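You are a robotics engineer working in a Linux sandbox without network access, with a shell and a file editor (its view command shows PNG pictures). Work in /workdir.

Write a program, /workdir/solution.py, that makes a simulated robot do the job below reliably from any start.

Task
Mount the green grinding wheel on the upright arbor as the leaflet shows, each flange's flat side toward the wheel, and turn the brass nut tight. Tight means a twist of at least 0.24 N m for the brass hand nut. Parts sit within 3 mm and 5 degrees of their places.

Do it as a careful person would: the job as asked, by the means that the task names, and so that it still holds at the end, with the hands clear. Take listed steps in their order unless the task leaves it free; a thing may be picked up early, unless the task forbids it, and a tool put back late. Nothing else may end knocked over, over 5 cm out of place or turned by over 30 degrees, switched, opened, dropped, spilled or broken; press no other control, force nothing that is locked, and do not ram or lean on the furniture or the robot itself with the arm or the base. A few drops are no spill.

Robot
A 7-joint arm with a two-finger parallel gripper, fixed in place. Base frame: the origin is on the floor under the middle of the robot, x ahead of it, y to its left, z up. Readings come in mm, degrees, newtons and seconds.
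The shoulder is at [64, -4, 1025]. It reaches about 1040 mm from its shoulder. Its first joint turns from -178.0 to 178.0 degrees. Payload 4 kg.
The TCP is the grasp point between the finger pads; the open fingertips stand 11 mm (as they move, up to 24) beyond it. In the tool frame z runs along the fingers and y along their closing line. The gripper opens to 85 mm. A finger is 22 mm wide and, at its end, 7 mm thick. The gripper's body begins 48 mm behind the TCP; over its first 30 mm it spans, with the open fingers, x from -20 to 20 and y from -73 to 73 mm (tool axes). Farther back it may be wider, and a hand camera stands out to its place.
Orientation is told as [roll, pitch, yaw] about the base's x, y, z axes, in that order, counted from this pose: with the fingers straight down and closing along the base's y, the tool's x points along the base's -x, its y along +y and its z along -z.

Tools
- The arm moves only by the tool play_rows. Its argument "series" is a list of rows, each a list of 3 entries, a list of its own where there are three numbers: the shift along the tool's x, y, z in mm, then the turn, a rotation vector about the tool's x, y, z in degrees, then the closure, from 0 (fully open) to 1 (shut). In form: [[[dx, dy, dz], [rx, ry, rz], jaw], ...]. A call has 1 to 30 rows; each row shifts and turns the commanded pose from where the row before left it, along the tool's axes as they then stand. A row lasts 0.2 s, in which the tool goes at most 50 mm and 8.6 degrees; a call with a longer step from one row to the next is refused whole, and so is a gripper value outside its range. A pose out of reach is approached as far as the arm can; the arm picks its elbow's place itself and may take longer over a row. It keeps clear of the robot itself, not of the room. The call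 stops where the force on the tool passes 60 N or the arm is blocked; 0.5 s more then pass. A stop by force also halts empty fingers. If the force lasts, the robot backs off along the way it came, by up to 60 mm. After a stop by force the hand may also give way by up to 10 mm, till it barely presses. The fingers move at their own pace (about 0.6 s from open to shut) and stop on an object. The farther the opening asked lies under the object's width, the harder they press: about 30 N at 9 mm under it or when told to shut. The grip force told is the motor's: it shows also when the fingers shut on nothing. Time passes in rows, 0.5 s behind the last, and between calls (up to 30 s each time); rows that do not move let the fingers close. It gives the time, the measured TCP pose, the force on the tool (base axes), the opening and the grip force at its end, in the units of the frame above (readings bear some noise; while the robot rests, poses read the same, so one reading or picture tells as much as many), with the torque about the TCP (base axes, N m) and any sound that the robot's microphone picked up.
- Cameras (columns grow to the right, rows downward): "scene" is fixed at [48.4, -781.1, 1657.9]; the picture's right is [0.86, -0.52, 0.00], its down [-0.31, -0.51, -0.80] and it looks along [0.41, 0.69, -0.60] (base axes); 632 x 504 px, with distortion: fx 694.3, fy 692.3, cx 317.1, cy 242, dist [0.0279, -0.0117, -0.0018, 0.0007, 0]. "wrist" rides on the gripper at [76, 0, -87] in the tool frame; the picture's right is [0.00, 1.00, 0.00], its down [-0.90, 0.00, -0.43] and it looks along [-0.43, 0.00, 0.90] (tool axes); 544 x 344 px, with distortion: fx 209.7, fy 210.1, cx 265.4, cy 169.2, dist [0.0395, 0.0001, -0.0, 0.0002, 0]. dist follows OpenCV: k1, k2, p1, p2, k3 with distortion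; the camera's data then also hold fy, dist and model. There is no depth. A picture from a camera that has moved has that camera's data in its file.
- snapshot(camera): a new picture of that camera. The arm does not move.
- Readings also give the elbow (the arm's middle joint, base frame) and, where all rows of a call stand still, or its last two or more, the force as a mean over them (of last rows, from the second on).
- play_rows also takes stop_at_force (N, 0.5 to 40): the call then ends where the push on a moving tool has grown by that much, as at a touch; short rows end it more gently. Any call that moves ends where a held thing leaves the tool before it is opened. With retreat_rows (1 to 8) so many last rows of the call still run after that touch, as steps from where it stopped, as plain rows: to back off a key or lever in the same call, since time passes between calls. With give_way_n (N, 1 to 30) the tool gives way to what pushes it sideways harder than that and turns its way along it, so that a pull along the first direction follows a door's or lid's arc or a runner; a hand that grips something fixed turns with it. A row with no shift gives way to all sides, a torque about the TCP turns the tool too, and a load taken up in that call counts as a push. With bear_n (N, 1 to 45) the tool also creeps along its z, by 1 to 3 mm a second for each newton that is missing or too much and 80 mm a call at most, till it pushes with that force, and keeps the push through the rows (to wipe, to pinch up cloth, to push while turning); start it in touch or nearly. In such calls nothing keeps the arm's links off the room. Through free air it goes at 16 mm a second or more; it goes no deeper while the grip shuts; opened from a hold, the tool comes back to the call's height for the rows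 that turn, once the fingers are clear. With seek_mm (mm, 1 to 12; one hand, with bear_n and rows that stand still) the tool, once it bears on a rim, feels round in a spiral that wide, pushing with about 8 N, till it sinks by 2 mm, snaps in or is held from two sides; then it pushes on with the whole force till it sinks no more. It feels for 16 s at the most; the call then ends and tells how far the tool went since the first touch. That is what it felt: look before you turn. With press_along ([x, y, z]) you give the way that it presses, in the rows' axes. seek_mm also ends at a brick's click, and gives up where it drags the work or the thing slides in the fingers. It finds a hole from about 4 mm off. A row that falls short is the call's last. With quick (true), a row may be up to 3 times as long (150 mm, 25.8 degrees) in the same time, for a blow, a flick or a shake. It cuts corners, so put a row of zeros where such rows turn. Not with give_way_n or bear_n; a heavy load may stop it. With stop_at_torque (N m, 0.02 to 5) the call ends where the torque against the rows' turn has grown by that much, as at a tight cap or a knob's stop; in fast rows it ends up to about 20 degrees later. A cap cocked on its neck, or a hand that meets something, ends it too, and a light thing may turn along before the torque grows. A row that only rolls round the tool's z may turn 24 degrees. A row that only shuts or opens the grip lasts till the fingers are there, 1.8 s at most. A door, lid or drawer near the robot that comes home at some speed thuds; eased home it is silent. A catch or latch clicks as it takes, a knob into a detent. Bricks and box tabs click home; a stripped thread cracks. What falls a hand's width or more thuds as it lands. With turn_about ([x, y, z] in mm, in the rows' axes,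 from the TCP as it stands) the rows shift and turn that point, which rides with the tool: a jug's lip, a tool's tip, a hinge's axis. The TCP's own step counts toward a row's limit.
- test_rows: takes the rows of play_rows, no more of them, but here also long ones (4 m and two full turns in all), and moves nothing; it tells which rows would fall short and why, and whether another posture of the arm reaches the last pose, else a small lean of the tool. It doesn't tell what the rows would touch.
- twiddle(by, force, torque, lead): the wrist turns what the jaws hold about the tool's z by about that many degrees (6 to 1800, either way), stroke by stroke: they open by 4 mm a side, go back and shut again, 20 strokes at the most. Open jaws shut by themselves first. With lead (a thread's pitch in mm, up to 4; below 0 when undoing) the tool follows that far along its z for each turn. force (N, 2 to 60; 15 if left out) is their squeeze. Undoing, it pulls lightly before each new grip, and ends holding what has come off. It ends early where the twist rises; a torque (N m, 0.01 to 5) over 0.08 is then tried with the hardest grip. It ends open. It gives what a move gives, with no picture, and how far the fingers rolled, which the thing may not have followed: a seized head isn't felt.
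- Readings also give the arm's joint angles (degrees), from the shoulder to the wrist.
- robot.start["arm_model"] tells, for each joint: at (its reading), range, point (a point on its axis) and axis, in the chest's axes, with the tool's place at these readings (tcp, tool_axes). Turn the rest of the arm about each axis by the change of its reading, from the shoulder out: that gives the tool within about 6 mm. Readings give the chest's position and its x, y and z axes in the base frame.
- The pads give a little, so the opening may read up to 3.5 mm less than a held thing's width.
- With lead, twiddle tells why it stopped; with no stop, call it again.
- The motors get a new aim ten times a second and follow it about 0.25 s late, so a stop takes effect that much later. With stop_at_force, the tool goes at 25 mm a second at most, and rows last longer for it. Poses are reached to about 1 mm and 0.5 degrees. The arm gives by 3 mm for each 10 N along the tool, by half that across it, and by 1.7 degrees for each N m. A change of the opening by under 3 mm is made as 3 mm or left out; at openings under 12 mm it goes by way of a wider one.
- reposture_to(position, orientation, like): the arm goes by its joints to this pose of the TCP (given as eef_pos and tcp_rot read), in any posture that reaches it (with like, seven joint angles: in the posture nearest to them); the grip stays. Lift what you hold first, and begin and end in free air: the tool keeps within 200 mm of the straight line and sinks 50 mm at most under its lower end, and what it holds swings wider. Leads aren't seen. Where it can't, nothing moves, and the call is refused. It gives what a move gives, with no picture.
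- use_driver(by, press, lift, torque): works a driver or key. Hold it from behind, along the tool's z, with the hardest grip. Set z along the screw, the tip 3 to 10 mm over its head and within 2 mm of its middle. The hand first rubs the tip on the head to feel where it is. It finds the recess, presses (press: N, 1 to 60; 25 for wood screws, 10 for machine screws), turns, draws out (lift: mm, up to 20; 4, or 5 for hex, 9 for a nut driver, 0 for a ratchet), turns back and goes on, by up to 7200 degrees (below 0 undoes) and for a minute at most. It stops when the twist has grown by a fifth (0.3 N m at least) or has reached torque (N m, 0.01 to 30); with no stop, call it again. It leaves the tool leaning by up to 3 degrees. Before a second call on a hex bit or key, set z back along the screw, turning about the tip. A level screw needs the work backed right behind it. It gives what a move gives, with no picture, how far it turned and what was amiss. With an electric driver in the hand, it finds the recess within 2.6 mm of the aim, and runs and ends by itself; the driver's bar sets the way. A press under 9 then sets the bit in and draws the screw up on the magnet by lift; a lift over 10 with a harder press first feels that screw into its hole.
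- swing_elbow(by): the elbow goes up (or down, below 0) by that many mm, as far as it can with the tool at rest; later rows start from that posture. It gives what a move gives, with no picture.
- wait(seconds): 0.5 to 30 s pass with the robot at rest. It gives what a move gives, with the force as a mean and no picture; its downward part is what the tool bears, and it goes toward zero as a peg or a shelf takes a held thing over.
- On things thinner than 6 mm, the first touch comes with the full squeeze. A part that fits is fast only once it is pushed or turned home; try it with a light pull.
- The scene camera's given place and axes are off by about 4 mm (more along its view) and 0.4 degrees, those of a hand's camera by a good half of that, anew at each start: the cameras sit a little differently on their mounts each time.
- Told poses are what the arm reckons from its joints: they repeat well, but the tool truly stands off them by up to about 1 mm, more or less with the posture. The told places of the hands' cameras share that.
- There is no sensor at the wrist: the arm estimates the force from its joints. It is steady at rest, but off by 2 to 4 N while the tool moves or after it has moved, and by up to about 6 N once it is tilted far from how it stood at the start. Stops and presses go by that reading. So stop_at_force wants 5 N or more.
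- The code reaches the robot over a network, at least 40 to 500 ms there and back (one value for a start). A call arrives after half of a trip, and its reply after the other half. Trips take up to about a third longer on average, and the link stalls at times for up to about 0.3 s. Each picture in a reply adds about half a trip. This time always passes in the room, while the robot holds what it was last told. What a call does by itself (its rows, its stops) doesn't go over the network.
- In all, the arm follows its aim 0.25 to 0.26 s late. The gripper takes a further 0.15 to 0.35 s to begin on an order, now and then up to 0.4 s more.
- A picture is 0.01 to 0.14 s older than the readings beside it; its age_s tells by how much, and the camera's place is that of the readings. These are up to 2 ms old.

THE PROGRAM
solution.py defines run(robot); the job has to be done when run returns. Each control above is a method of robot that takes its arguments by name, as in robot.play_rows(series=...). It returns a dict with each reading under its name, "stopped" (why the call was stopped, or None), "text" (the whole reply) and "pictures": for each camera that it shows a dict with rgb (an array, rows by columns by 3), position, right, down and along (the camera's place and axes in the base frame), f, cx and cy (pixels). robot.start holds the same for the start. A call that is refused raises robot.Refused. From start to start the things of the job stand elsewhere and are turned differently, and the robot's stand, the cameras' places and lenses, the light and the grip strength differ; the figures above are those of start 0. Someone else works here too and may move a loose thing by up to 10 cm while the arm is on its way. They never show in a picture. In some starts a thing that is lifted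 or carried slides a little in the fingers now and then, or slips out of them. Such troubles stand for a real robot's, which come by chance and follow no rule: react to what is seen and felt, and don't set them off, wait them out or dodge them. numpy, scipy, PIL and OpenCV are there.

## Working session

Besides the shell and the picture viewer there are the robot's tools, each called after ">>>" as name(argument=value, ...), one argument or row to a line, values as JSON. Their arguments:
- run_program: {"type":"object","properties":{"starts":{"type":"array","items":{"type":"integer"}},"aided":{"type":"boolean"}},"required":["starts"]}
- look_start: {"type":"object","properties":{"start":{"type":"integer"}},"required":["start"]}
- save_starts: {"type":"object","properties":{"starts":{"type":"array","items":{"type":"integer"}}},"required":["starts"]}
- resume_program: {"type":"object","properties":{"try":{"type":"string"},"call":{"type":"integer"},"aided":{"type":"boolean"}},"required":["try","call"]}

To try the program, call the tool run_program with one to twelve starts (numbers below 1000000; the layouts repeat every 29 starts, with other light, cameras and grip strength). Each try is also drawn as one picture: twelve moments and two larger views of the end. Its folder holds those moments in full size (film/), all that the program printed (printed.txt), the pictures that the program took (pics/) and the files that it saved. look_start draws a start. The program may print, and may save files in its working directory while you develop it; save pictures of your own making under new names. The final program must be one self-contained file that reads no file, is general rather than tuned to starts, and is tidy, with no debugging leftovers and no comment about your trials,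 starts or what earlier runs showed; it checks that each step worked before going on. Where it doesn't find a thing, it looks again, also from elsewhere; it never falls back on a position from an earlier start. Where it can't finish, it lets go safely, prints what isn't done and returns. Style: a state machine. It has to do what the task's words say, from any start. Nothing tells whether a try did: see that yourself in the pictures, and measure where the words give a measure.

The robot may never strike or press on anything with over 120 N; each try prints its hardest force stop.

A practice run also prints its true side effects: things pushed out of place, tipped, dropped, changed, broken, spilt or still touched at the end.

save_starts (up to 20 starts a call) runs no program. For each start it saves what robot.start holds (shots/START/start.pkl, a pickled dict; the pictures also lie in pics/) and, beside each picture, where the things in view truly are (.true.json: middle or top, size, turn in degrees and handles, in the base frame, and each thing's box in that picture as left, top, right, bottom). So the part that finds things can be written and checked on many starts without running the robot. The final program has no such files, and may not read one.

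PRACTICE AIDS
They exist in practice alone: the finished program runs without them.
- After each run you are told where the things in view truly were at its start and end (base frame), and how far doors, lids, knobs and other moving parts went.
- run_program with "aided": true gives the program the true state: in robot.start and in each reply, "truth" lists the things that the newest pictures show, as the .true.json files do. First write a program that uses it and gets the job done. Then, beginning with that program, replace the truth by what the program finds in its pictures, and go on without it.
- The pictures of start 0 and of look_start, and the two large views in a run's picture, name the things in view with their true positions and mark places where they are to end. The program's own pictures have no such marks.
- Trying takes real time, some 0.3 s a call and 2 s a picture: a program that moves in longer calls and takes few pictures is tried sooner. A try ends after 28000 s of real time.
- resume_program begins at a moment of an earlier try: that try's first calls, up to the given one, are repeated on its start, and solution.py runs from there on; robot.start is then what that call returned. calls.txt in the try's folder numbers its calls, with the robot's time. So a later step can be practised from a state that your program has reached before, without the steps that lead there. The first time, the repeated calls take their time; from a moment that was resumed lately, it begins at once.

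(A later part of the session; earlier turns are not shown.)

```bash
cd /workdir && ls && wc -l src/*.py && cat build.sh sum.sh tr.sh && cat dev/tail.py
```

```text
__pycache__
build.sh
dev
pics
runs
shots
solution.py
src
start0
sum.sh
tr.sh
   10 src/00_head.py
   30 src/05_parts.py
  111 src/10_geometry.py
  165 src/20_view.py
  244 src/30_find.py
  137 src/40_arm.py
   84 src/50_bench.py
   65 src/55_wheel.py
  381 src/60_job.py
 1227 total
#!/bin/bash
cd /workdir
if [ "$1" = final ]; then
  python3 - <<'P'
import glob
parts=[]
for f in sorted(glob.glob('src/[0-9]*.py')):
    parts.append(''.join(l for l in open(f) if not l.rstrip().endswith('#D')).strip('\n'))
open('solution.py','w').write('\n\n\n'.join(parts)+'\n')
P
else
  for f in src/[0-9]*.py; do cat $f; echo; echo; done > solution.py; cat dev/tail.py >> solution.py
fi
python3 -m py_compile solution.py && wc -l solution.py
#!/bin/bash
# sum.sh RUNIDX : one line per start + setbacks
cd /workdir
for d in $(ls -d runs/$1_start* | sort -t t -k3 -n); do
  echo "== ${d#runs/}: $(tail -1 $d/printed.txt | cut -c1-130) | $(grep -h '^# felt' $d/trace.txt | cut -c3-) seeks $(grep -c seek_mm $d/trace.txt)"
  awk '/^[0-9]/{n=$1} /^# STATE/{s=$3} /^# SETBACK/{$1="";$2="";printf "   [%s %s]%s\n",n,s,$0}' $d/trace.txt | head -${N:-6}
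done
#!/bin/bash
# tr.sh RUN [from] [to] : compact trace
sed -e 's/play_rows/P/; s/stop_at_force/SF/; s/, / /g; s/ J\[[^]]*\]//' runs/$1/trace.txt | sed -n "${2:-1},${3:-\$}p" | cut -c1-${W:-190}


import pickle as _pickle
_T = open('trace.txt', 'w'); _LOG = []; _STATE = {'t': 0.0}
def _fmt(a):
    if isinstance(a, (float, np.floating)): return f'{a:.2f}'
    if isinstance(a, np.ndarray): return '[' + ' '.join(f'{x:.2f}' for x in a.ravel()) + ']'
    if isinstance(a, Part): return f'<{a.kind.name} {_fmt(a.foot)} q{a.quality:.2f}>'
    if isinstance(a, (tuple, list)): return '(' + ' '.join(map(_fmt, a)) + ')'
    return str(a)
def note(*a):
    _T.write('# ' + ' '.join(map(_fmt, a)) + '\n'); _T.flush()
class _Rec:
    def __init__(s, r):
        s._r = r; s.start = r.start; s.Refused = r.Refused; s.n = 0; s.pose = r.start; s.seen = {}
    def __getattr__(s, name):
        def call(**kw):
            try: rep = getattr(s._r, name)(**kw)
            except s.Refused as e:
                s.n += 1; _T.write(f'{s.n} {name} REFUSED {e}\n'); raise
            s.n += 1
            o = {k: v for k, v in kw.items() if k not in ('series', 'like', 'position', 'orientation')}
            if name == 'snapshot':
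                _LOG.append(dict(rep, tag=s.n, pose=s.pose, state=_STATE.get('s')))
                _T.write(f'{s.n} snap {kw["camera"]}\n')
                for t in rep.get('truth', []):
                    if any(k in t['name'] for k in ('wheel', 'blotter', 'bush', 'hand nut', 'prop')):
                        old = s.seen.setdefault(t['name'], [])
                        if all(np.linalg.norm(np.subtract(t['centre'], c)) > 1.5 for c in old):
                            old.append(t['centre']); _T.write(f"    truth {t['name']} {t['centre']} tilt {t.get('tilt')}\n")
            elif 'eef_pos' in rep:
                s.pose = {k: v for k, v in rep.items() if k not in ('pictures', 'truth', 'text')}
                extra = {k: v for k, v in s.pose.items() if k not in _BASE and v is not None}
                _T.write(f"{s.n} {name} {len(kw.get('series', []))} {o or ''} t{rep['time_s']} p{rep['eef_pos']} r{rep['tcp_rot']} F{rep['force']} w{rep['grip_width']} g{rep['grip_force']} J{[round(j) for j in rep['joint angles']]} {extra or ''}\n")
            else:
                _T.write(f"{s.n} {name} {rep.get('text')}\n")
            _T.flush()
            return rep
        return call
_BASE = ('time_s', 'eef_pos', 'tcp_rot', 'force', 'ft_torque', 'grip_width', 'grip_force', 'joint angles', 'elbow', "joints allow a turn about the tool's z of", 'chest position', 'chest axes')
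_run = run
def run(robot):
    try: _run(_Rec(robot))
    finally: _pickle.dump(dict(log=_LOG, keep=_STATE), open('log.pkl', 'wb'))
```

```bash
cd /workdir && cat src/00_head.py src/05_parts.py src/10_geometry.py src/20_view.py
```

```text
import itertools
import math
from dataclasses import dataclass, replace
from typing import NamedTuple

import cv2
import numpy as np
from scipy import ndimage
from scipy.spatial.transform import Rotation

# ---------------------------------------------------------------- the kit, in mm


@dataclass(frozen=True)
class Kind:
    name: str
    radius: float
    height: float
    hole: tuple            # circles that show in pictures, as (radius, height): the hole's upper edge,
    rim: tuple             # the side's upper edge
    heel: tuple            # and the side's lower edge
    tint: tuple            # see tint_of, against the grey of the bench
    seats: tuple = (0.0,)  # heights over the bench at which it may lie


LOWER_FLANGE = Kind("lower flange", 25.0, 13.0, (6.4, 12.3), (24.85, 13.0), (24.8, 4.4), (0.01, 0.01))
UPPER_FLANGE = Kind("upper flange", 25.0, 13.0, (6.4, 12.1), (24.9, 8.8), (24.8, 0.0), (0.01, 0.01))
BLOTTER = Kind("blotter", 27.0, 0.8, (6.8, 0.9), (26.95, 0.7), (27.0, 0.0), (0.9, -0.12), (18.0,))
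BUSH = Kind("bush", 15.5, 18.8, (6.4, 18.5), (15.35, 18.2), (15.35, 0.8), (-0.38, 0.5))
WHEEL = Kind("wheel", 50.0, 20.0, (16.0, 20.0), (50.0, 20.0), (50.0, 0.0), (-0.17, -0.13), (30.0,))
NUT = Kind("nut", 17.3, 17.0, (6.35, 16.8), (16.85, 17.0), (17.45, 4.6), (0.25, -0.75))
FLANGES = (LOWER_FLANGE, UPPER_FLANGE)
LEAFLET_ORDER = (LOWER_FLANGE, BLOTTER, BUSH, WHEEL, BLOTTER, UPPER_FLANGE, NUT)
KINDS = FLANGES + (BLOTTER, BUSH, WHEEL, NUT)

BASE_TINT, TRAY_TINT = (-0.24, 0.21), (0.85, -0.75)
BASE_HALF, BASE_TOP = 55.0, 10.0
SHOULDER, ARBOR_TIP, SHAFT_RADIUS = 50.0, 116.5, 5.85

THREAD_PITCH, THREAD_TRAVEL = 1.75, 10.5
# ---------------------------------------------------------------- geometry

UP = np.array([0.0, 0.0, 1.0])
FINGERS_DOWN = np.diag([-1.0, 1.0, -1.0])
CAMERA = np.array([76.0, 0.0, -87.0])


def turn(rotvec):
    """Rotation matrix of a rotation vector in degrees."""
    return cv2.Rodrigues(np.radians(np.asarray(rotvec, float)))[0]


def turn_between(a, b):
    """Rotation vector in degrees, in the axes a, that takes the axes a to b."""
    return Rotation.from_matrix(a.T @ b).as_rotvec(degrees=True)


def axes_of(rpy):
    return Rotation.from_euler("xyz", rpy, degrees=True).as_matrix() @ FINGERS_DOWN


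def rpy_of(axes):
    return Rotation.from_matrix(axes @ FINGERS_DOWN).as_euler("xyz", degrees=True)


def upright(yaw, lean=0.0):
    """Tool axes with the fingers down, leaning about their closing line."""
    return axes_of([0, 0, yaw]) @ turn([0, lean, 0])


def sideways(heading, dip, side):
    """Tool axes for a pinch from the side: the fingers point along the heading,
    dip below the level and close vertically; side is +1 with the tool's y up."""
    return axes_of([0, 0, heading - 90 * side]) @ turn([-side * (90 - dip), 0, 0])


def level(heading):
    return np.array([math.cos(math.radians(heading)), math.sin(math.radians(heading)), 0.0])


def at(xy, z):
    return np.array([xy[0], xy[1], z], float)


def apart(a, b):
    """Distance in plan."""
    return math.hypot(a[0] - b[0], a[1] - b[1])


def wrap(angle):
    return (angle + 180.0) % 360.0 - 180.0


def knuckle_angle(width):
    return math.acos((width / 2 - 5.7) / 57.5) - math.atan2(44, 37)


def tip_reach(width):
    """How far the fingertips stand beyond the TCP at this opening."""
    a = knuckle_angle(width)
    return 37 * math.sin(a) + 44 * math.cos(a) - 33


def hand_blocks(width):
    """The hand as convex blocks, each given by its corners in the tool's axes."""
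    a, tip, pad = knuckle_angle(width), tip_reach(width), width / 2
    knuckle = (30.6 + 31.5 * math.cos(a) + 3.8 * math.sin(a),
               31.5 * math.sin(a) - 3.8 * math.cos(a) - 83.5)
    outlines = [
        (11, [(pad, tip), (pad + 7.5, tip), (pad + 15, tip - 38), (pad, tip - 38)]),
        (14, [(pad, tip - 38), (pad + 15, tip - 36), (pad + 31, tip - 47), (pad + 31, tip - 56),
              (pad, tip - 52)]),
        (14, [(pad + 31, tip - 47), (knuckle[0] + 6, knuckle[1] + 2),
              (knuckle[0] + 4, knuckle[1] - 6), (30, -92), (pad + 18, tip - 52)]),
        (20, [(pad + 2, tip - 42), (pad + 11, tip - 39), (pad + 14, tip - 47), (20, -82), (8, -76)]),
    ]
    blocks = [np.array([(x, s * y, z) for y, z in outline for x in (-half, half)])
              for half, outline in outlines for s in (-1, 1)]
    boxes = [((-30, 30), (-42, 42), (-90, -64)),       # palm
             ((-40, 40), (-42, 42), (-150, -90)),      # gripper body
             ((60, 100), (-24, 24), (-120, -80)),      # hand camera
             ((-65, -40), (-25, 25), (-150, -95)),     # box behind the gripper
             ((40, 85), (-46, 46), (-185, -145))]      # vision module
    return blocks + [np.array(list(itertools.product(*box)), float) for box in boxes]


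def hand_points(width):
    """Points all over the hand and the wrist, in the tool's axes."""
    share = np.linspace(0, 1, 10)[:, None, None]
    points = [ring(UP * z, 47 if z > -265 else 62, count=20)[0] for z in range(-360, -150, 15)]
    for block in hand_blocks(width):
        a, b = np.triu_indices(len(block), 1)
        points.append((block[a] * share + block[b] * (1 - share)).reshape(-1, 3))
    return np.unique(np.round(np.vstack(points), 1), axis=0)


class Solid(NamedTuple):
    """An upright cylinder; with half sizes, a block whose corners are rounded by the radius."""
    middle: np.ndarray
    radius: float
    foot: float
    top: float
    half: tuple = (0.0, 0.0)
    heading: float = 0.0

    def gap(self, points):
        """Least distance of the points; below zero where one lies inside."""
        local = (points - self.middle) @ np.stack([level(self.heading), level(self.heading + 90)], 1)
        side = np.linalg.norm(np.maximum(np.abs(local) - self.half, 0), axis=1) - self.radius
        over = np.maximum(points[:, 2] - self.top, self.foot - points[:, 2])
        return np.where((side > 0) & (over > 0), np.hypot(side, over), np.maximum(side, over)).min()
# ---------------------------------------------------------------- pictures


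def tint_of(rgb):
    """Log ratios red/green and blue/green, which shadows hardly change."""
    log = np.log(rgb + 4.0)
    return np.stack([log[..., 0] - log[..., 1], log[..., 2] - log[..., 1]], -1)


class View:
    """A picture with its camera; it maps points of the base frame to pixels."""

    def __init__(self, picture, mount=None, hand=None):
        self.rgb = cv2.GaussianBlur(picture["rgb"].astype(np.float32), (0, 0), 0.6)
        self.told_place = np.array(picture["position"], float)
        self.told_axes = np.array([picture[k] for k in ("right", "down", "along")], float).T
        self.focal = np.array([picture["f"], picture.get("fy", picture["f"])])
        self.middle = np.array([picture["cx"], picture["cy"]])
        self.dist = picture.get("dist", np.zeros(5))
        self.remount(np.zeros(6) if mount is None else mount)
        self.clear = np.zeros(self.rgb.shape[:2], np.uint8)
        self.clear[3:-3, 3:-3] = 1
        if hand is not None:
            self.blank_hand(*hand)

    def remount(self, mount):
        """Apply the camera's mounting error: a shift and a turn in its own axes."""
        self.place = self.told_place + self.told_axes @ mount[:3]
        self.axes = self.told_axes @ turn(mount[3:])

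    def blank_hand(self, place, axes, width):
        palm = np.array(list(itertools.product((-30, 30), (-30, 30), (-64,))), float)
        for block in hand_blocks(width)[:8] + [palm]:
            corners = np.round(self.pixels(block @ axes.T + place)).astype(np.int32)
            cv2.fillConvexPoly(self.clear, cv2.convexHull(corners), 0)
        self.clear = cv2.erode(self.clear, np.ones((3, 3), np.uint8))

    def pixels(self, points):
        local = (points - self.place) @ self.axes
        depth = np.maximum(local[..., 2], 1e-3)
        x, y = local[..., 0] / depth, local[..., 1] / depth
        k1, k2, p1, p2, k3 = self.dist
        r2 = np.minimum(x * x + y * y, 3.0)
        bulge = 1 + r2 * (k1 + r2 * (k2 + r2 * k3))
        u = x * bulge + 2 * p1 * x * y + p2 * (r2 + 2 * x * x)
        v = y * bulge + p1 * (r2 + 2 * y * y) + 2 * p2 * x * y
        return np.clip(np.stack([u, v], -1) * self.focal + self.middle, -9000, 9000)

    def colours(self, pixels):
        grid = pixels.reshape(len(pixels), -1, 2).astype(np.float32)
        rgb = cv2.remap(self.rgb, grid[..., 0], grid[..., 1], cv2.INTER_CUBIC)
        return np.maximum(rgb, 0).reshape(pixels.shape[:-1] + (3,))

    def plan(self, middle, half, step=1.0):
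        """The level plane round middle as seen from above: points, colours and what is in sight."""
        x, y = np.mgrid[-half[0]:half[0]:step, -half[1]:half[1]:step]
        points = middle + np.stack([x, y, 0 * x], -1)
        pixels = self.pixels(points)
        return points, self.colours(pixels), self.shows(pixels)

    def shows(self, pixels):
        rows, columns = self.clear.shape
        index = np.clip(np.round(pixels).astype(int), 0, [columns - 1, rows - 1])
        return self.clear[index[..., 1], index[..., 0]] > 0

    def edges(self, points, tangents, reach):
        """The colour edge next to each point of an outline: its pixel, normal and strength."""
        here = self.pixels(points)
        along = self.pixels(points + 0.1 * tangents) - here
        along /= np.linalg.norm(along, axis=1, keepdims=True) + 1e-9
        normal = along[:, ::-1] * [1, -1]
        steps = np.arange(-reach - 1, reach + 1.01, 0.25)
        line = here[:, None] + steps[None, :, None] * normal[:, None]
        profile = sum(self.colours(line + k * along[:, None]) for k in (-0.8, 0, 0.8)) / 3
        slope = np.linalg.norm(profile[:, 6:] - profile[:, :-6], axis=2)
        peak = (slope[:, 1:-1] >= slope[:, :-2]) & (slope[:, 1:-1] > slope[:, 2:])
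        merit = slope[:, 1:-1] * peak / (1 + (steps[4:-4] / reach) ** 2)
        best, row = merit.argmax(1), np.arange(len(points))
        a, b, c = (slope[row, best + k] for k in range(3))
        offset = steps[4:-4][best] + 0.125 * np.clip((c - a) / np.maximum(2 * b - a - c, 1e-6), -1, 1)
        found = here + offset[:, None] * normal
        contrast = b / (np.linalg.norm(profile.mean(1), axis=1) + 40)
        return found, normal, contrast * (merit.max(1) > 0) * self.shows(found)


def hidden(eye, points, posts):
    """Which points lie behind any of these upright cylinders."""
    behind = np.zeros(len(points), bool)
    ray = eye - points
    flat = np.maximum((ray[:, :2] ** 2).sum(1), 1e-9)
    rise = np.where(np.abs(ray[:, 2]) < 1e-6, 1e-6, ray[:, 2])
    for post in posts:
        ends = np.sort([(post.foot - points[:, 2]) / rise, (post.top - points[:, 2]) / rise], 0)
        first, last = np.maximum(ends[0], 0), np.minimum(ends[1], 1)
        to_middle = post.middle[:2] - points[:, :2]
        nearest = np.clip((to_middle * ray[:, :2]).sum(1) / flat, first, last)
        miss = np.linalg.norm(to_middle - nearest[:, None] * ray[:, :2], axis=1)
        behind |= (first < last) & (miss < post.radius)
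    return behind


def frame_about(axis):
    """Two unit vectors square to a roughly upright axis."""
    u = np.array([axis[2], 0.0, -axis[0]]) / math.hypot(axis[0], axis[2])
    v = np.array([axis[1] * u[2], axis[2] * u[0] - axis[0] * u[2], -axis[1] * u[0]])
    return u, v


def ring(middle, radius, axis=UP, count=72):
    """Points and tangents of a circle."""
    u, v = frame_about(axis)
    angle = np.arange(count)[:, None] * (2 * np.pi / count)
    cos, sin = np.cos(angle), np.sin(angle)
    return middle + radius * (cos * u + sin * v), cos * v - sin * u


def flanks(view, middle, radius, low, high, axis=UP, count=12):
    """Points and tangents of the two lines that bound a cylinder's side in a view."""
    u, v = frame_about(axis)
    a, b = (view.place - middle) @ u, (view.place - middle) @ v
    opening = math.acos(min(radius / max(math.hypot(a, b), 1e-6), 0.99))
    rise = (low + (high - low) * np.arange(count)[:, None] / (count - 1)) * axis
    lines = [middle + radius * (math.cos(angle) * u + math.sin(angle) * v) + rise
             for angle in (math.atan2(b, a) - opening, math.atan2(b, a) + opening)]
    return np.vstack(lines), np.tile(axis, (2 * count, 1))


def fit_outline(views, outline, guess, spread, reaches=(4, 2, 1.5), posts=()):
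    """Adjust a model's parameters until its outline lies on the edges in the views.

    outline(parameters, view) gives curves as (points, tangents, which of them can be seen);
    posts may hide more; spread is how far each parameter may lie from the guess.
    Returns the parameters and the share of the outline in sight that an edge bears out.
    """
    def curves(value, view):
        return [np.concatenate(column) for column in zip(*outline(value, view))]

    guess, spread = np.array(guess, float), np.array(spread, float)
    value, share = guess, 0.0
    for reach in reaches:
        matches, in_sight = [], 0
        for view in views:
            points, tangents, seen = curves(value, view)
            seen = seen & ~hidden(view.place, points, posts) & view.shows(view.pixels(points))
            found, normal, contrast = view.edges(points, tangents, reach)
            use = seen & (contrast > 0.03)
            in_sight += seen.sum()
            if use.any():
                matches.append((view, use, found[use], normal[use]))
        if sum(len(match[2]) for match in matches) < 16:
            return value, 0.0

        def misses(trial):
            return np.concatenate([((view.pixels(curves(trial, view)[0][use]) - found) * normal).sum(1)
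                                   for view, use, found, normal in matches])

        miss = misses(value)
        slopes = np.stack([misses(value + step) - miss for step in np.diag(spread * 1e-3)], 1) * 1e3
        for _ in range(4):
            weight = 1 / ((reach / 5) ** 2 + miss ** 2)
            step = np.linalg.solve(slopes.T @ (slopes * weight[:, None]) + np.eye(len(value)),
                                   slopes.T @ (weight * miss) + (value - guess) / spread)
            value, miss = value - spread * step, miss - slopes @ step
        share = np.exp(-(miss / 0.8) ** 2).sum() / in_sight
    return value, share
```

```bash
cd /workdir && cat src/30_find.py src/40_arm.py
```

```text
# ---------------------------------------------------------------- finding things


@dataclass(eq=False)
class Part:
    kind: Kind
    foot: np.ndarray       # middle of the underside
    axis: np.ndarray
    quality: float = 1.0

    def tilt(self):
        return math.degrees(math.acos(min(self.axis[2], 1.0)))

    def solid(self, margin=0.0):
        return Solid(self.foot, self.kind.radius + margin, self.foot[2], self.foot[2] + self.kind.height)


def has_tint(tint, wanted):
    """Whether tints, taken against the bench's grey, match the wanted one."""
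    wanted = np.array(wanted)
    size = np.linalg.norm(wanted)
    if size < 0.05:
        return np.linalg.norm(tint - wanted, axis=-1) < 0.11
    along = tint @ wanted / size
    across = np.abs(tint @ (wanted[::-1] * [1, -1])) / size
    return (along > 0.45 * size) & (along < 1.9 * size) & (across < 0.3 * along + 0.03)


def bench_grey(rgb, shown):
    """The tint of the bare bench in a plan, which is the camera's colour cast."""
    tint = tint_of(rgb)
    pale = shown & (rgb.min(-1) > 0.6 * np.percentile(rgb.min(-1)[shown], 80))
    return np.median(tint[pale], 0)


def spot_arbor(view, middle, half):
    """Where the arbor's square blue base shows best in a view, or None."""
    points, rgb, shown = view.plan(at(middle, middle[2] + BASE_TOP), half, 2.0)
    if shown.sum() < 2000:
        return None
    blue = (has_tint(tint_of(rgb) - bench_grey(rgb, shown), BASE_TINT) & shown).astype(np.float32)
    score = 2 * cv2.blur(blue, (55, 55)) - cv2.blur(blue, (71, 71))
    best = np.unravel_index(score.argmax(), score.shape)
    return at(points[best], middle[2]) if score[best] > 0.5 else None


def arbor_outline(view, foot, heading, bare=True):
    """The outline of the base and the shaft and, while nothing is mounted, of the column."""
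    def curve(points, tangents, *posts):
        return points, tangents, ~hidden(view.place, points, posts)

    def post(radius, low, high):
        return Solid(foot, radius, foot[2] + low, foot[2] + high)

    shaft = post(SHAFT_RADIUS + 2, 0, ARBOR_TIP + 2)
    span = np.linspace(-BASE_HALF + 4, BASE_HALF - 4, 30)[:, None]
    edges, tangents = [], []
    for k in range(4):
        out, along = level(heading + 90 * k), level(heading + 90 * k + 90)
        faces_camera = (view.place - foot) @ out > BASE_HALF
        edges.append(foot + BASE_HALF * out + span * along + UP * (0 if faces_camera else BASE_TOP))
        tangents.append(np.tile(along, (len(span), 1)))
    curves = [curve(np.vstack(edges), np.vstack(tangents), post(20, 0, SHOULDER), shaft),
              curve(*flanks(view, foot, SHAFT_RADIUS, 60, 92)),
              curve(*ring(foot + UP * ARBOR_TIP, 5, count=20))]
    if bare:
        curves += [curve(*ring(foot + UP * SHOULDER, 13, count=40), shaft),
                   curve(*ring(foot + UP * 38, 18, count=40), post(14.5, 40, 51), shaft)]
    return curves


def part_outline(view, kind, foot, axis=UP):
    """The edges of a part that can show: its hole, its rim and what faces the camera of its side."""
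    def circle(radius, height, count, always=False):
        middle = foot + axis * height
        points, tangents = ring(middle, radius, axis, count)
        return points, tangents, always | (((view.place - points) * (points - middle)).sum(1) > 0)

    from_above = bool((view.place - foot) @ axis > kind.height + 5)
    count = int(2.4 * kind.radius) + 20
    hole = circle(*kind.hole, 36, True)
    curves = [(*hole[:2], hole[2] & from_above), circle(*kind.rim, count, from_above)]
    if kind.height > 2:
        curves.append(circle(*kind.heel, count))
    if not from_above:
        curves.append((*flanks(view, foot, kind.radius, 3, kind.height - 3, axis, 14), np.ones(28, bool)))
    return curves


def roundness(rgb, shown, radii, step):
    """For each radius, how well edges run round every point of a plan at that distance."""
    log = cv2.GaussianBlur(np.log(rgb + 12.0), (0, 0), 1.0)
    gx, gy = (np.gradient(log, step, axis=k) for k in (0, 1))
    power = (gx * gx + gy * gy).sum(-1) + 3 * 0.012 ** 2
    cos2 = (gx * gx - gy * gy).sum(-1) / power * shown
    sin2 = 2 * (gx * gy).sum(-1) / power * shown
    scores = []
    for radius in radii:
        n = int((radius + 4) / step)
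        x, y = np.mgrid[-n:n + 1, -n:n + 1] * step
        band = np.exp(-0.5 * ((np.hypot(x, y) - radius) / 1.2) ** 2)
        band /= band.sum()
        angle = 2 * np.arctan2(y, x)
        scores.append(cv2.filter2D(cos2, -1, band * np.cos(angle))
                      + cv2.filter2D(sin2, -1, band * np.sin(angle)))
    return scores


def spot_parts(view, kind, grey, middle, half, most=3):
    """Likely places of the underside's middle for a part lying level at middle's height."""
    top = (kind.hole[1] + kind.rim[1]) / 2
    points, rgb, shown = view.plan(middle + UP * top, np.add(half, kind.radius + 4))
    outer, inner = roundness(rgb, shown, (kind.rim[0], kind.hole[0]), 1.0)
    n = int(kind.radius)
    distance = np.hypot(*np.mgrid[-n:n + 1, -n:n + 1])
    face = ((distance > kind.hole[0] + 2) & (distance < kind.radius - 2)).astype(float)
    coloured = (has_tint(tint_of(rgb) - grey, kind.tint) & shown & (rgb.max(-1) > 18)).astype(float)
    cover = cv2.filter2D(coloured, -1, face / face.sum())
    inner = ndimage.maximum_filter(inner, 3)
    score = np.sqrt(np.maximum(outer, 0) * np.maximum(inner, 0)) * np.clip(cover * 2 - 0.5, 0, 1)
    peaks = np.argwhere((score == ndimage.maximum_filter(score, 25)) & (score > 0.22))
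    peaks = sorted(map(tuple, peaks), key=lambda peak: -score[peak])[:most]
    return [points[peak] - UP * top for peak in peaks]


def fit_part(views, kind, foot, posts=(), rise=0.5):
    """Refine the place of a part that lies level; its height may be off by about rise."""
    foot, quality = fit_outline(views, lambda foot, view: part_outline(view, kind, foot),
                                foot, (5, 5, rise), (3, 2, 1.5), posts)
    return Part(kind, foot, UP, quality)


def shading(view, foot):
    """How unevenly a flange's top is lit: a dome has a highlight, a flat side has none."""
    pixels = view.pixels(np.vstack([ring(foot + UP * 12, r, count=24)[0] for r in (10, 14, 18, 21)]))
    light = view.colours(pixels).mean(-1)[view.shows(pixels)]
    if len(light) < 70:
        return math.inf
    return np.subtract(*np.percentile(light, [95, 5])) / (np.median(light) + 1)


def fit_flange(views, foot, posts):
    flat_up, dome_up = (fit_part(views, kind, foot, posts) for kind in FLANGES)
    uneven = min(min(shading(view, flat_up.foot) for view in views), 0.6)
    return dome_up if uneven - 0.3 + 2 * (dome_up.quality - flat_up.quality) > 0 else flat_up


def scan(views, grey, middle, half, posts, least=0.5):
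    """The parts that lie round middle, the surest first."""
    fits = []
    for kind in KINDS[1:]:
        seeds = []
        for view, seat in itertools.product(views, kind.seats):
            for seed in spot_parts(view, kind, grey, middle + UP * seat, half):
                if all(np.linalg.norm(seed - other) > 6 for other in seeds):
                    seeds.append(seed)
        fits += [fit_flange(views, seed, posts) if kind in FLANGES else fit_part(views, kind, seed, posts)
                 for seed in seeds]
    parts = []
    for part in sorted(fits, key=lambda part: -part.quality):
        if part.quality > least and all(apart(part.foot, other.foot) > 25 for other in parts):
            parts.append(part)
    return parts


def spot_tray(view, grey, middle, half):
    """The orange tray as a solid, if the view shows it."""
    points, rgb, shown = view.plan(middle + UP * 25, half, 3.0)
    orange = ndimage.binary_opening(has_tint(tint_of(rgb) - grey, TRAY_TINT) & shown, iterations=2)
    labels, count = ndimage.label(orange)
    sizes = ndimage.sum(orange, labels, range(1, count + 1))
    if count == 0 or sizes.max() < 800:
        return []
    centre, size, heading = cv2.minAreaRect(points[labels == sizes.argmax() + 1][:, :2].astype(np.float32))
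    return [Solid(at(centre, middle[2]), 4, middle[2], middle[2] + 32, tuple(np.divide(size, 2)), heading)]


def calibrate(views, parallel, guess):
    """The hand camera's mounting error, the arbor's foot and its base's heading.

    The camera's turn and the arbor's place come from the parallel views, in which the hand is
    turned as for mounting; the camera's shift shows only where the hand is turned otherwise."""
    def outline(value, view):
        view.remount(value[:6])
        return arbor_outline(view, value[6:9], value[9])

    value, share = [0] * 6 + [*guess, 0], 0.0
    for these, shift, twist, reaches in ((views, 3, 0.4, (8, 5, 3, 2)), (parallel, 0.01, 0.4, (2, 1.5)),
                                         (views, 3, 0.002, (2, 1.5)), (parallel, 0.01, 0.4, (2, 1.5))):
        value, share = fit_outline(these, outline, value, [shift] * 3 + [twist] * 3 + [10, 10, 10, 3], reaches)
        note('calib', value, share)  #D
    for view in views:
        view.remount(value[:6])
    return value[:6], value[6:9], value[9], share


def fit_arbor(views, foot, heading, posts, bare):
    """Refine the arbor's place, which the arm's errors shift a little with its posture."""
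    found, share = fit_outline(views, lambda foot, view: arbor_outline(view, foot, heading, bare),
                               foot, (1.5, 1.5, 0.7), (3, 2, 1.5), posts)
    note('arbor', found - foot, share)  #D
    return found if share > 0.5 else foot


def shows_colour(view, part, grey, posts=()):
    """Whether the view has the part's colour where its top or, from the side, its rim should be."""
    kind = part.kind
    if (view.place - part.foot) @ part.axis > kind.height + 15:
        points = ring(part.foot + part.axis * kind.rim[1], 0.3 * kind.hole[0] + 0.7 * kind.radius, part.axis)[0]
    else:
        points = ring(part.foot + part.axis * kind.height / 2, 0.6 * kind.radius, part.axis)[0]
    pixels = view.pixels(points)
    seen = view.shows(pixels) & ~hidden(view.place, points, posts)
    if seen.sum() < 10:
        return False
    tint = np.median(tint_of(view.colours(pixels[seen])), 0) - grey
    note('tint', kind.name, tint)  #D
    return np.linalg.norm(tint) < 0.3 if kind in FLANGES else bool(has_tint(tint, kind.tint))


def fit_held(view, part, axes, posts=()):
    """Where a part sits between the pads; it may have slid or tipped from where it was."""
    kind = part.kind
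    sideways_grip = kind is WHEEL
    pivot = part.foot + part.axis * kind.height / 2

    def pose(value):
        axis = turn(axes[:, 0 if sideways_grip else 1] * value[3]) @ part.axis
        return pivot + axes @ value[:3] - axis * kind.height / 2, axis

    def outline(value, view):
        swollen = {name: np.add(getattr(kind, name), (value[4], 0)) for name in ("rim", "heel")}
        return part_outline(view, replace(kind, **swollen), *pose(value))

    def fit(guess, spread, reaches):
        return fit_outline([view], outline, guess, spread, reaches, posts)

    in_place = fit(np.zeros(5), [1.0, 1.0, 1.0 if sideways_grip else 0.4, 0.6, 0.12], (3, 2, 1.5))
    guesses = [(x, 0, z, tip, 0) for x, z, tip in ((0, 0, 0), (0, 4, 0), (0, 8, 0), (0, -4, 0), (5, 0, 0),
                                                  (-5, 0, 0), (0, 2, 14), (0, 2, -14))]
    slid = max((fit(guess, [2, 1, 4, 6, 0.12], (6, 4, 2, 1.5)) for guess in guesses), key=lambda found: found[1])
    note('held', kind.name, in_place, slid)  #D
    value, share = slid if slid[1] > in_place[1] + 0.1 else in_place
    return Part(kind, *pose(value), share)
# ---------------------------------------------------------------- the arm

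SHOULDER_JOINT = np.array([60.0, 0.0, 1025.0])
UPPER_ARM, FOREARM, HAND_LENGTH = 421.0, 314.0, 310.0


def bearing(place):
    """Direction of a place as seen from the shoulder."""
    return math.degrees(math.atan2(place[1] - SHOULDER_JOINT[1], place[0] - SHOULDER_JOINT[0]))


def posture(place, axes):
    """Joint angles with the elbow up for a pose, or None where that is out of easy reach."""
    wrist = place - HAND_LENGTH * axes[:, 2]
    span = np.linalg.norm(wrist - SHOULDER_JOINT)
    if not 275 < span < 725:
        return None
    lift = math.acos((span ** 2 + UPPER_ARM ** 2 - FOREARM ** 2) / (2 * span * UPPER_ARM))
    shoulder = math.degrees(math.acos((wrist - SHOULDER_JOINT)[2] / span) - lift)
    elbow = math.degrees(math.acos((span ** 2 - UPPER_ARM ** 2 - FOREARM ** 2) / (2 * UPPER_ARM * FOREARM)))
    hand = (turn(UP * bearing(wrist)) @ turn([0, shoulder + elbow, 0])).T @ axes
    sign = 1 if axes[2, 2] < -0.7 else -1
    twist = -math.degrees(math.atan2(sign * hand[1, 2], sign * hand[0, 2]))
    bend = sign * math.degrees(math.acos(np.clip(hand[2, 2], -1, 1)))
    roll = wrap(180 - math.degrees(math.atan2(sign * hand[2, 1], -sign * hand[2, 0])))
    return [bearing(wrist), shoulder, 0.0, elbow, twist, bend, roll] if abs(bend) < 112 else None


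class Arm:
    """The robot's controls in terms of poses in the base frame."""

    def __init__(self, robot):
        self.robot = robot
        self.mount = np.zeros(6)
        self.jaw = 0.0
        self.read(robot.start)

    def read(self, reply, aim=None):
        """Take over the readings of a reply; tells whether the call ran to its end.

        aim holds the commanded axes, along which the next rows count."""
        self.reply = reply
        self.place = np.array(reply["eef_pos"], float)
        self.axes = axes_of(reply["tcp_rot"])
        self.width = reply["grip_width"]
        self.force = np.array(reply["force"], float)
        kept = aim is not None and not reply["stopped"] and np.linalg.norm(turn_between(aim, self.axes)) < 1.2
        self.aim = aim if kept else self.axes
        return not reply["stopped"]

    def look(self):
        picture = self.robot.snapshot(camera="wrist")["pictures"]["wrist"]
        return View(picture, self.mount, (self.place, self.axes, self.width))

    def rows(self, poses, step=45.0, swing=8.0):
        """The rows that lead through the poses, and the axes that each row ends with."""
        rows, aims, place, axes = [], [], self.place, self.aim
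        for next_place, next_axes in poses:
            shift, rotvec = next_place - place, turn_between(axes, next_axes)
            count = max(1, math.ceil(max(np.linalg.norm(shift) / step, np.linalg.norm(rotvec) / swing)))
            for _ in range(count):
                rows.append([(axes.T @ shift / count).tolist(), (rotvec / count).tolist(), self.jaw])
                axes = axes @ turn(rotvec / count)
                aims.append(axes)
            place = next_place
        return rows, aims

    def follow(self, poses, step=45.0, swing=8.0, **options):
        """Go through the poses; tells whether nothing stopped the tool."""
        rows, aims = self.rows(poses, step, swing)
        return all(self.read(self.robot.play_rows(series=rows[k:k + 30], **options), aims[k:k + 30][-1])
                   for k in range(0, len(rows), 30))

    def shift(self, by, step=30.0, **options):
        return self.follow([(self.place + by, self.aim)], step, **options)

    def rise(self, height, step=30.0):
        return height - self.place[2] < 3 or self.shift(UP * (height - self.place[2]), step)

    def is_at(self, place, axes):
        return np.linalg.norm(self.place - place) < 6 and np.linalg.norm(turn_between(self.axes, axes)) < 2

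    def point(self, local):
        return self.place + self.axes @ local

    def steer(self, local, goal):
        """Lower a point that rides with the tool to the goal. The joints stick a little, so the
        sideways error is worked off in steps that all keep on downward."""
        for share in (0.4, 0.4, 0.5, 1.0):
            error = goal - self.point(local)
            if apart(error, (0, 0)) < 0.3:
                error[:2] = 0
            elif apart(error, (0, 0)) < 1:
                error[:2] *= 0.6
            if not self.shift(error * [1, 1, share], 10.0):
                return False
        return True

    def glide(self, place, yaw, lean=0.0, step=45.0):
        """Go to an upright pose, turning the way that stays within the wrist's range."""
        def in_range(angle, where):
            return bearing(where) + (angle - bearing(where)) % 360.0

        first = in_range(math.degrees(math.atan2(-self.axes[0, 1], self.axes[1, 1])), self.place)
        last = in_range(yaw, place)
        count = int(abs(last - first) // 120) + 1
        poses = [(self.place + (place - self.place) * k / count,
                  upright(first + (last - first) * k / count, lean * k / count))
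                 for k in range(1, count + 1)]
        return self.follow(poses, step) and self.is_at(*poses[-1])

    def reposture(self, place, axes):
        """Go to a pose by the joints, into the posture with the elbow up."""
        try:
            return self.read(self.robot.reposture_to(
                position=place.tolist(), orientation=rpy_of(axes).tolist(), like=posture(place, axes)), axes)
        except self.robot.Refused:
            return False

    def reaches(self, poses):
        return "every row is in reach" in self.robot.test_rows(series=self.rows(poses, 1e3, 180)[0])["text"]

    def seek(self, along):
        """Feel round for the hole while pressing along a direction of the base frame."""
        self.read(self.robot.play_rows(series=self.still_rows(3), bear_n=8, seek_mm=4,
                                       press_along=(self.aim.T @ along).tolist()))

    def still_rows(self, count):
        return [[[0, 0, 0], [0, 0, 0], self.jaw]] * count

    def set_opening(self, width):
        """The opening that the fingers take with the next move."""
        self.jaw = float(np.clip(1 - width / 85.0, 0, 1))

    def grip(self, width):
        self.set_opening(width)
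        self.read(self.robot.play_rows(series=self.still_rows(2)), self.aim)
```

```bash
cd /workdir && cat src/50_bench.py src/55_wheel.py
```

```text
# ---------------------------------------------------------------- the work place


class Bench:
    """What is known of the arbor and of the things round it."""

    def __init__(self, arbor, heading, grey):
        self.arbor, self.heading, self.grey = arbor, heading, grey
        self.height = arbor[2]
        self.cruise = self.height + ARBOR_TIP + 50
        self.loose, self.stack, self.stands = [], [], {}

    def seat(self):
        """Height at which the next part comes to rest on the arbor."""
        under = [part for part in self.stack if part.kind is not BUSH]
        return under[-1].foot[2] + under[-1].kind.height if under else self.height + SHOULDER

    def spindle(self):
        return [Solid(self.arbor, 18, self.height, self.height + SHOULDER),
                Solid(self.arbor, SHAFT_RADIUS, self.height, self.height + ARBOR_TIP)
                ] + [part.solid() for part in self.stack]

    def posts(self, but=None):
        """The round things that may hide others."""
        return self.spindle() + [part.solid() for part in self.loose if part is not but]

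    def solids(self, but=None):
        base = Solid(self.arbor, 2, self.height, self.height + BASE_TOP + 3, (53, 53), self.heading)
        return self.posts(but) + [base] + [solid for stand in self.stands.values() for solid in stand]

    def backdrop_gap(self, points):
        """Distance from where the leaflet may lean behind the arbor or a wall may stand beside it."""
        x, y, z = (points - self.arbor).T
        return min((80 + 0.45 * z - x).min(), (380 - y).min())

    def unchanged(self, view, place):
        """Whether all the parts that a view shows round a place were known to lie there."""
        seen = scan([view], self.grey, at(place, self.height), (90, 90), self.spindle(), 0.62)
        return all(any(apart(part.foot, known.foot) < 12 for known in self.loose) or apart(part.foot, self.arbor) < 60
                   for part in seen)

    def is_seated(self, view, kind):
        """Whether a part of this kind sits on top of what is mounted."""
        seat, shaft = at(self.arbor, self.seat()), [Solid(self.arbor, 8, self.height, self.height + ARBOR_TIP)]
        posts = [] if kind is NUT else shaft
        part = fit_part([view], kind, seat, posts, 2)
        note('seated', part, part.foot - seat)  #D
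        return (part.quality > 0.45 and apart(part.foot, seat) < 3 and abs(part.foot[2] - seat[2]) < 3
                and shows_colour(view, part, self.grey, posts))

    def take_stock(self, views):
        """Note the loose parts, the prop and the rest that some of them lie on, and the tray."""
        area = self.arbor + [-60, 35, 0], (230, 420)
        self.loose = [part for part in scan(views, self.grey, *area, self.spindle())
                      if apart(part.foot, self.arbor) > 20]
        self.stands["tray"] = [tray for view in views for tray in spot_tray(view, self.grey, area[0], (230, 520))]
        note('stock', self.loose, self.stands["tray"])  #D
        raised = [part for part in self.loose if part.foot[2] > self.height + 15]
        for wheel in (part for part in raised if part.kind is WHEEL):
            self.stands["prop"] = [Solid(wheel.foot, 30, self.height, wheel.foot[2])]
        pegs = [part.foot for part in raised if part.kind is BLOTTER]
        if len(pegs) == 2:
            along = pegs[1] - pegs[0]
            self.stands["rest"] = [Solid(peg, 20, self.height, peg[2]) for peg in pegs] + [
                Solid(pegs[0] + along / 2, 1, self.height, self.height + 6, (79, 21),
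                      math.degrees(math.atan2(along[1], along[0])))]

    def best_yaw(self, part, place, opening, shunned=()):
        """The turn of the hand that leaves most room and the best view when taking a part from above."""
        hand, solids, posts = hand_points(opening), self.solids(part), self.posts(part)
        solids = [solid for solid in solids if apart(solid.middle, place) > 10]
        rim = ring(part.foot + UP * part.kind.height, part.kind.radius, count=12)[0]

        def cost(turned):
            yaw = bearing(place) + turned
            points = hand @ upright(yaw).T + place
            camera = place + upright(yaw) @ CAMERA + UP * 25
            return (sum(max(0.0, 14 - solid.gap(points)) ** 2 for solid in solids)
                    + 0.03 * max(0.0, 30 - self.backdrop_gap(points)) ** 2
                    + 60 * hidden(camera, rim, posts).mean()
                    + 0.05 * min(abs(turned - 80), abs(turned - 280))
                    + sum(100 for other in shunned if abs(wrap(2 * (yaw - other))) < 50))

        return bearing(place) + min(range(40, 325, 8), key=cost)
# ---------------------------------------------------------------- the pinch from the side

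WHEEL_OPENING = 36.0
PINCH_DEPTH = 17.0
PINCH_OFFSET = WHEEL.radius - PINCH_DEPTH + tip_reach(WHEEL.height)


def pinch_poses(foot, heading, side):
    """Poses for taking the wheel off its prop: beside it, round its rim, and with the lower
    finger tipping it up until it lies along the pads."""
    def pose(dip, tip, gap):
        rim = foot + 29 * level(heading) + 79 * (math.sin(math.radians(tip)) * UP
                                                 - math.cos(math.radians(tip)) * level(heading))
        axes = sideways(heading, dip, side)
        return (rim + axes[:, 2] * (PINCH_DEPTH - tip_reach(WHEEL_OPENING))
                + side * axes[:, 1] * (WHEEL_OPENING / 2 - gap)), axes

    place, axes = pose(22, 0, 3.8)
    return [(place - 26 * level(heading), axes), (place, axes), pose(14, 8.2, 0)]


def carry_pose(foot, heading, side):
    """The pose in which the hand holds the wheel level, its underside's middle at foot."""
    return foot + UP * WHEEL.height / 2 - PINCH_OFFSET * level(heading), sideways(heading, 0, side)


def seat_pose(bench, heading, side, back=0.0):
    return carry_pose(at(bench.arbor, bench.seat()) - back * level(heading), heading, side)


def carry_path(bench, start, first, last, side):
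    """Poses from over the prop to over the arbor; the last step runs across the camera's view."""
    height = bench.height + ARBOR_TIP + 20
    start, end = at(start, height), at(bench.arbor, height)
    near = end - 35 * level(last + 90)
    return [carry_pose(start + (near - start) * share, first + (last - first) * share, side)
            for share in np.linspace(0, 1, 7)] + [carry_pose(end, last, side)]


def plan_pinch(bench, wheel, shunned=()):
    """Choices of (heading for taking, heading for mounting, side), the roomiest first."""
    hand = hand_points(WHEEL_OPENING)
    solids = bench.solids(wheel)
    round_wheel = [solid for solid in solids if apart(solid.middle, wheel.foot) > 10]

    def cost(poses, solids):
        if any(posture(*pose) is None for pose in poses):
            return math.inf
        points = np.vstack([hand @ axes.T + place for place, axes in poses])
        return (sum(max(0.0, 9 - solid.gap(points)) ** 2 for solid in solids)
                + 0.1 * max(0.0, 25 - bench.backdrop_gap(points)) ** 2)

    choices = []
    headings = range(-100, 101, 5)
    for side in (1, -1):
        taking = {h: cost(pinch_poses(wheel.foot, h, side), round_wheel)
                  + sum(100 for other in shunned if abs(h - other) < 20) for h in headings}
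        mounting = {h: cost([seat_pose(bench, h, side, back) for back in (0, 28)], solids)
                    for h in headings}
        choices += [(taking[a] + mounting[b] + 0.02 * (abs(a - b) + abs(b)), a, b, side)
                    for a in headings for b in headings if taking[a] + mounting[b] < math.inf]
    for total, a, b, side in sorted(choices):
        if all(posture(*pose) for pose in carry_path(bench, wheel.foot, a, b, side)):
            note('plan', total, a, b, side)  #D
            yield a, b, side
```

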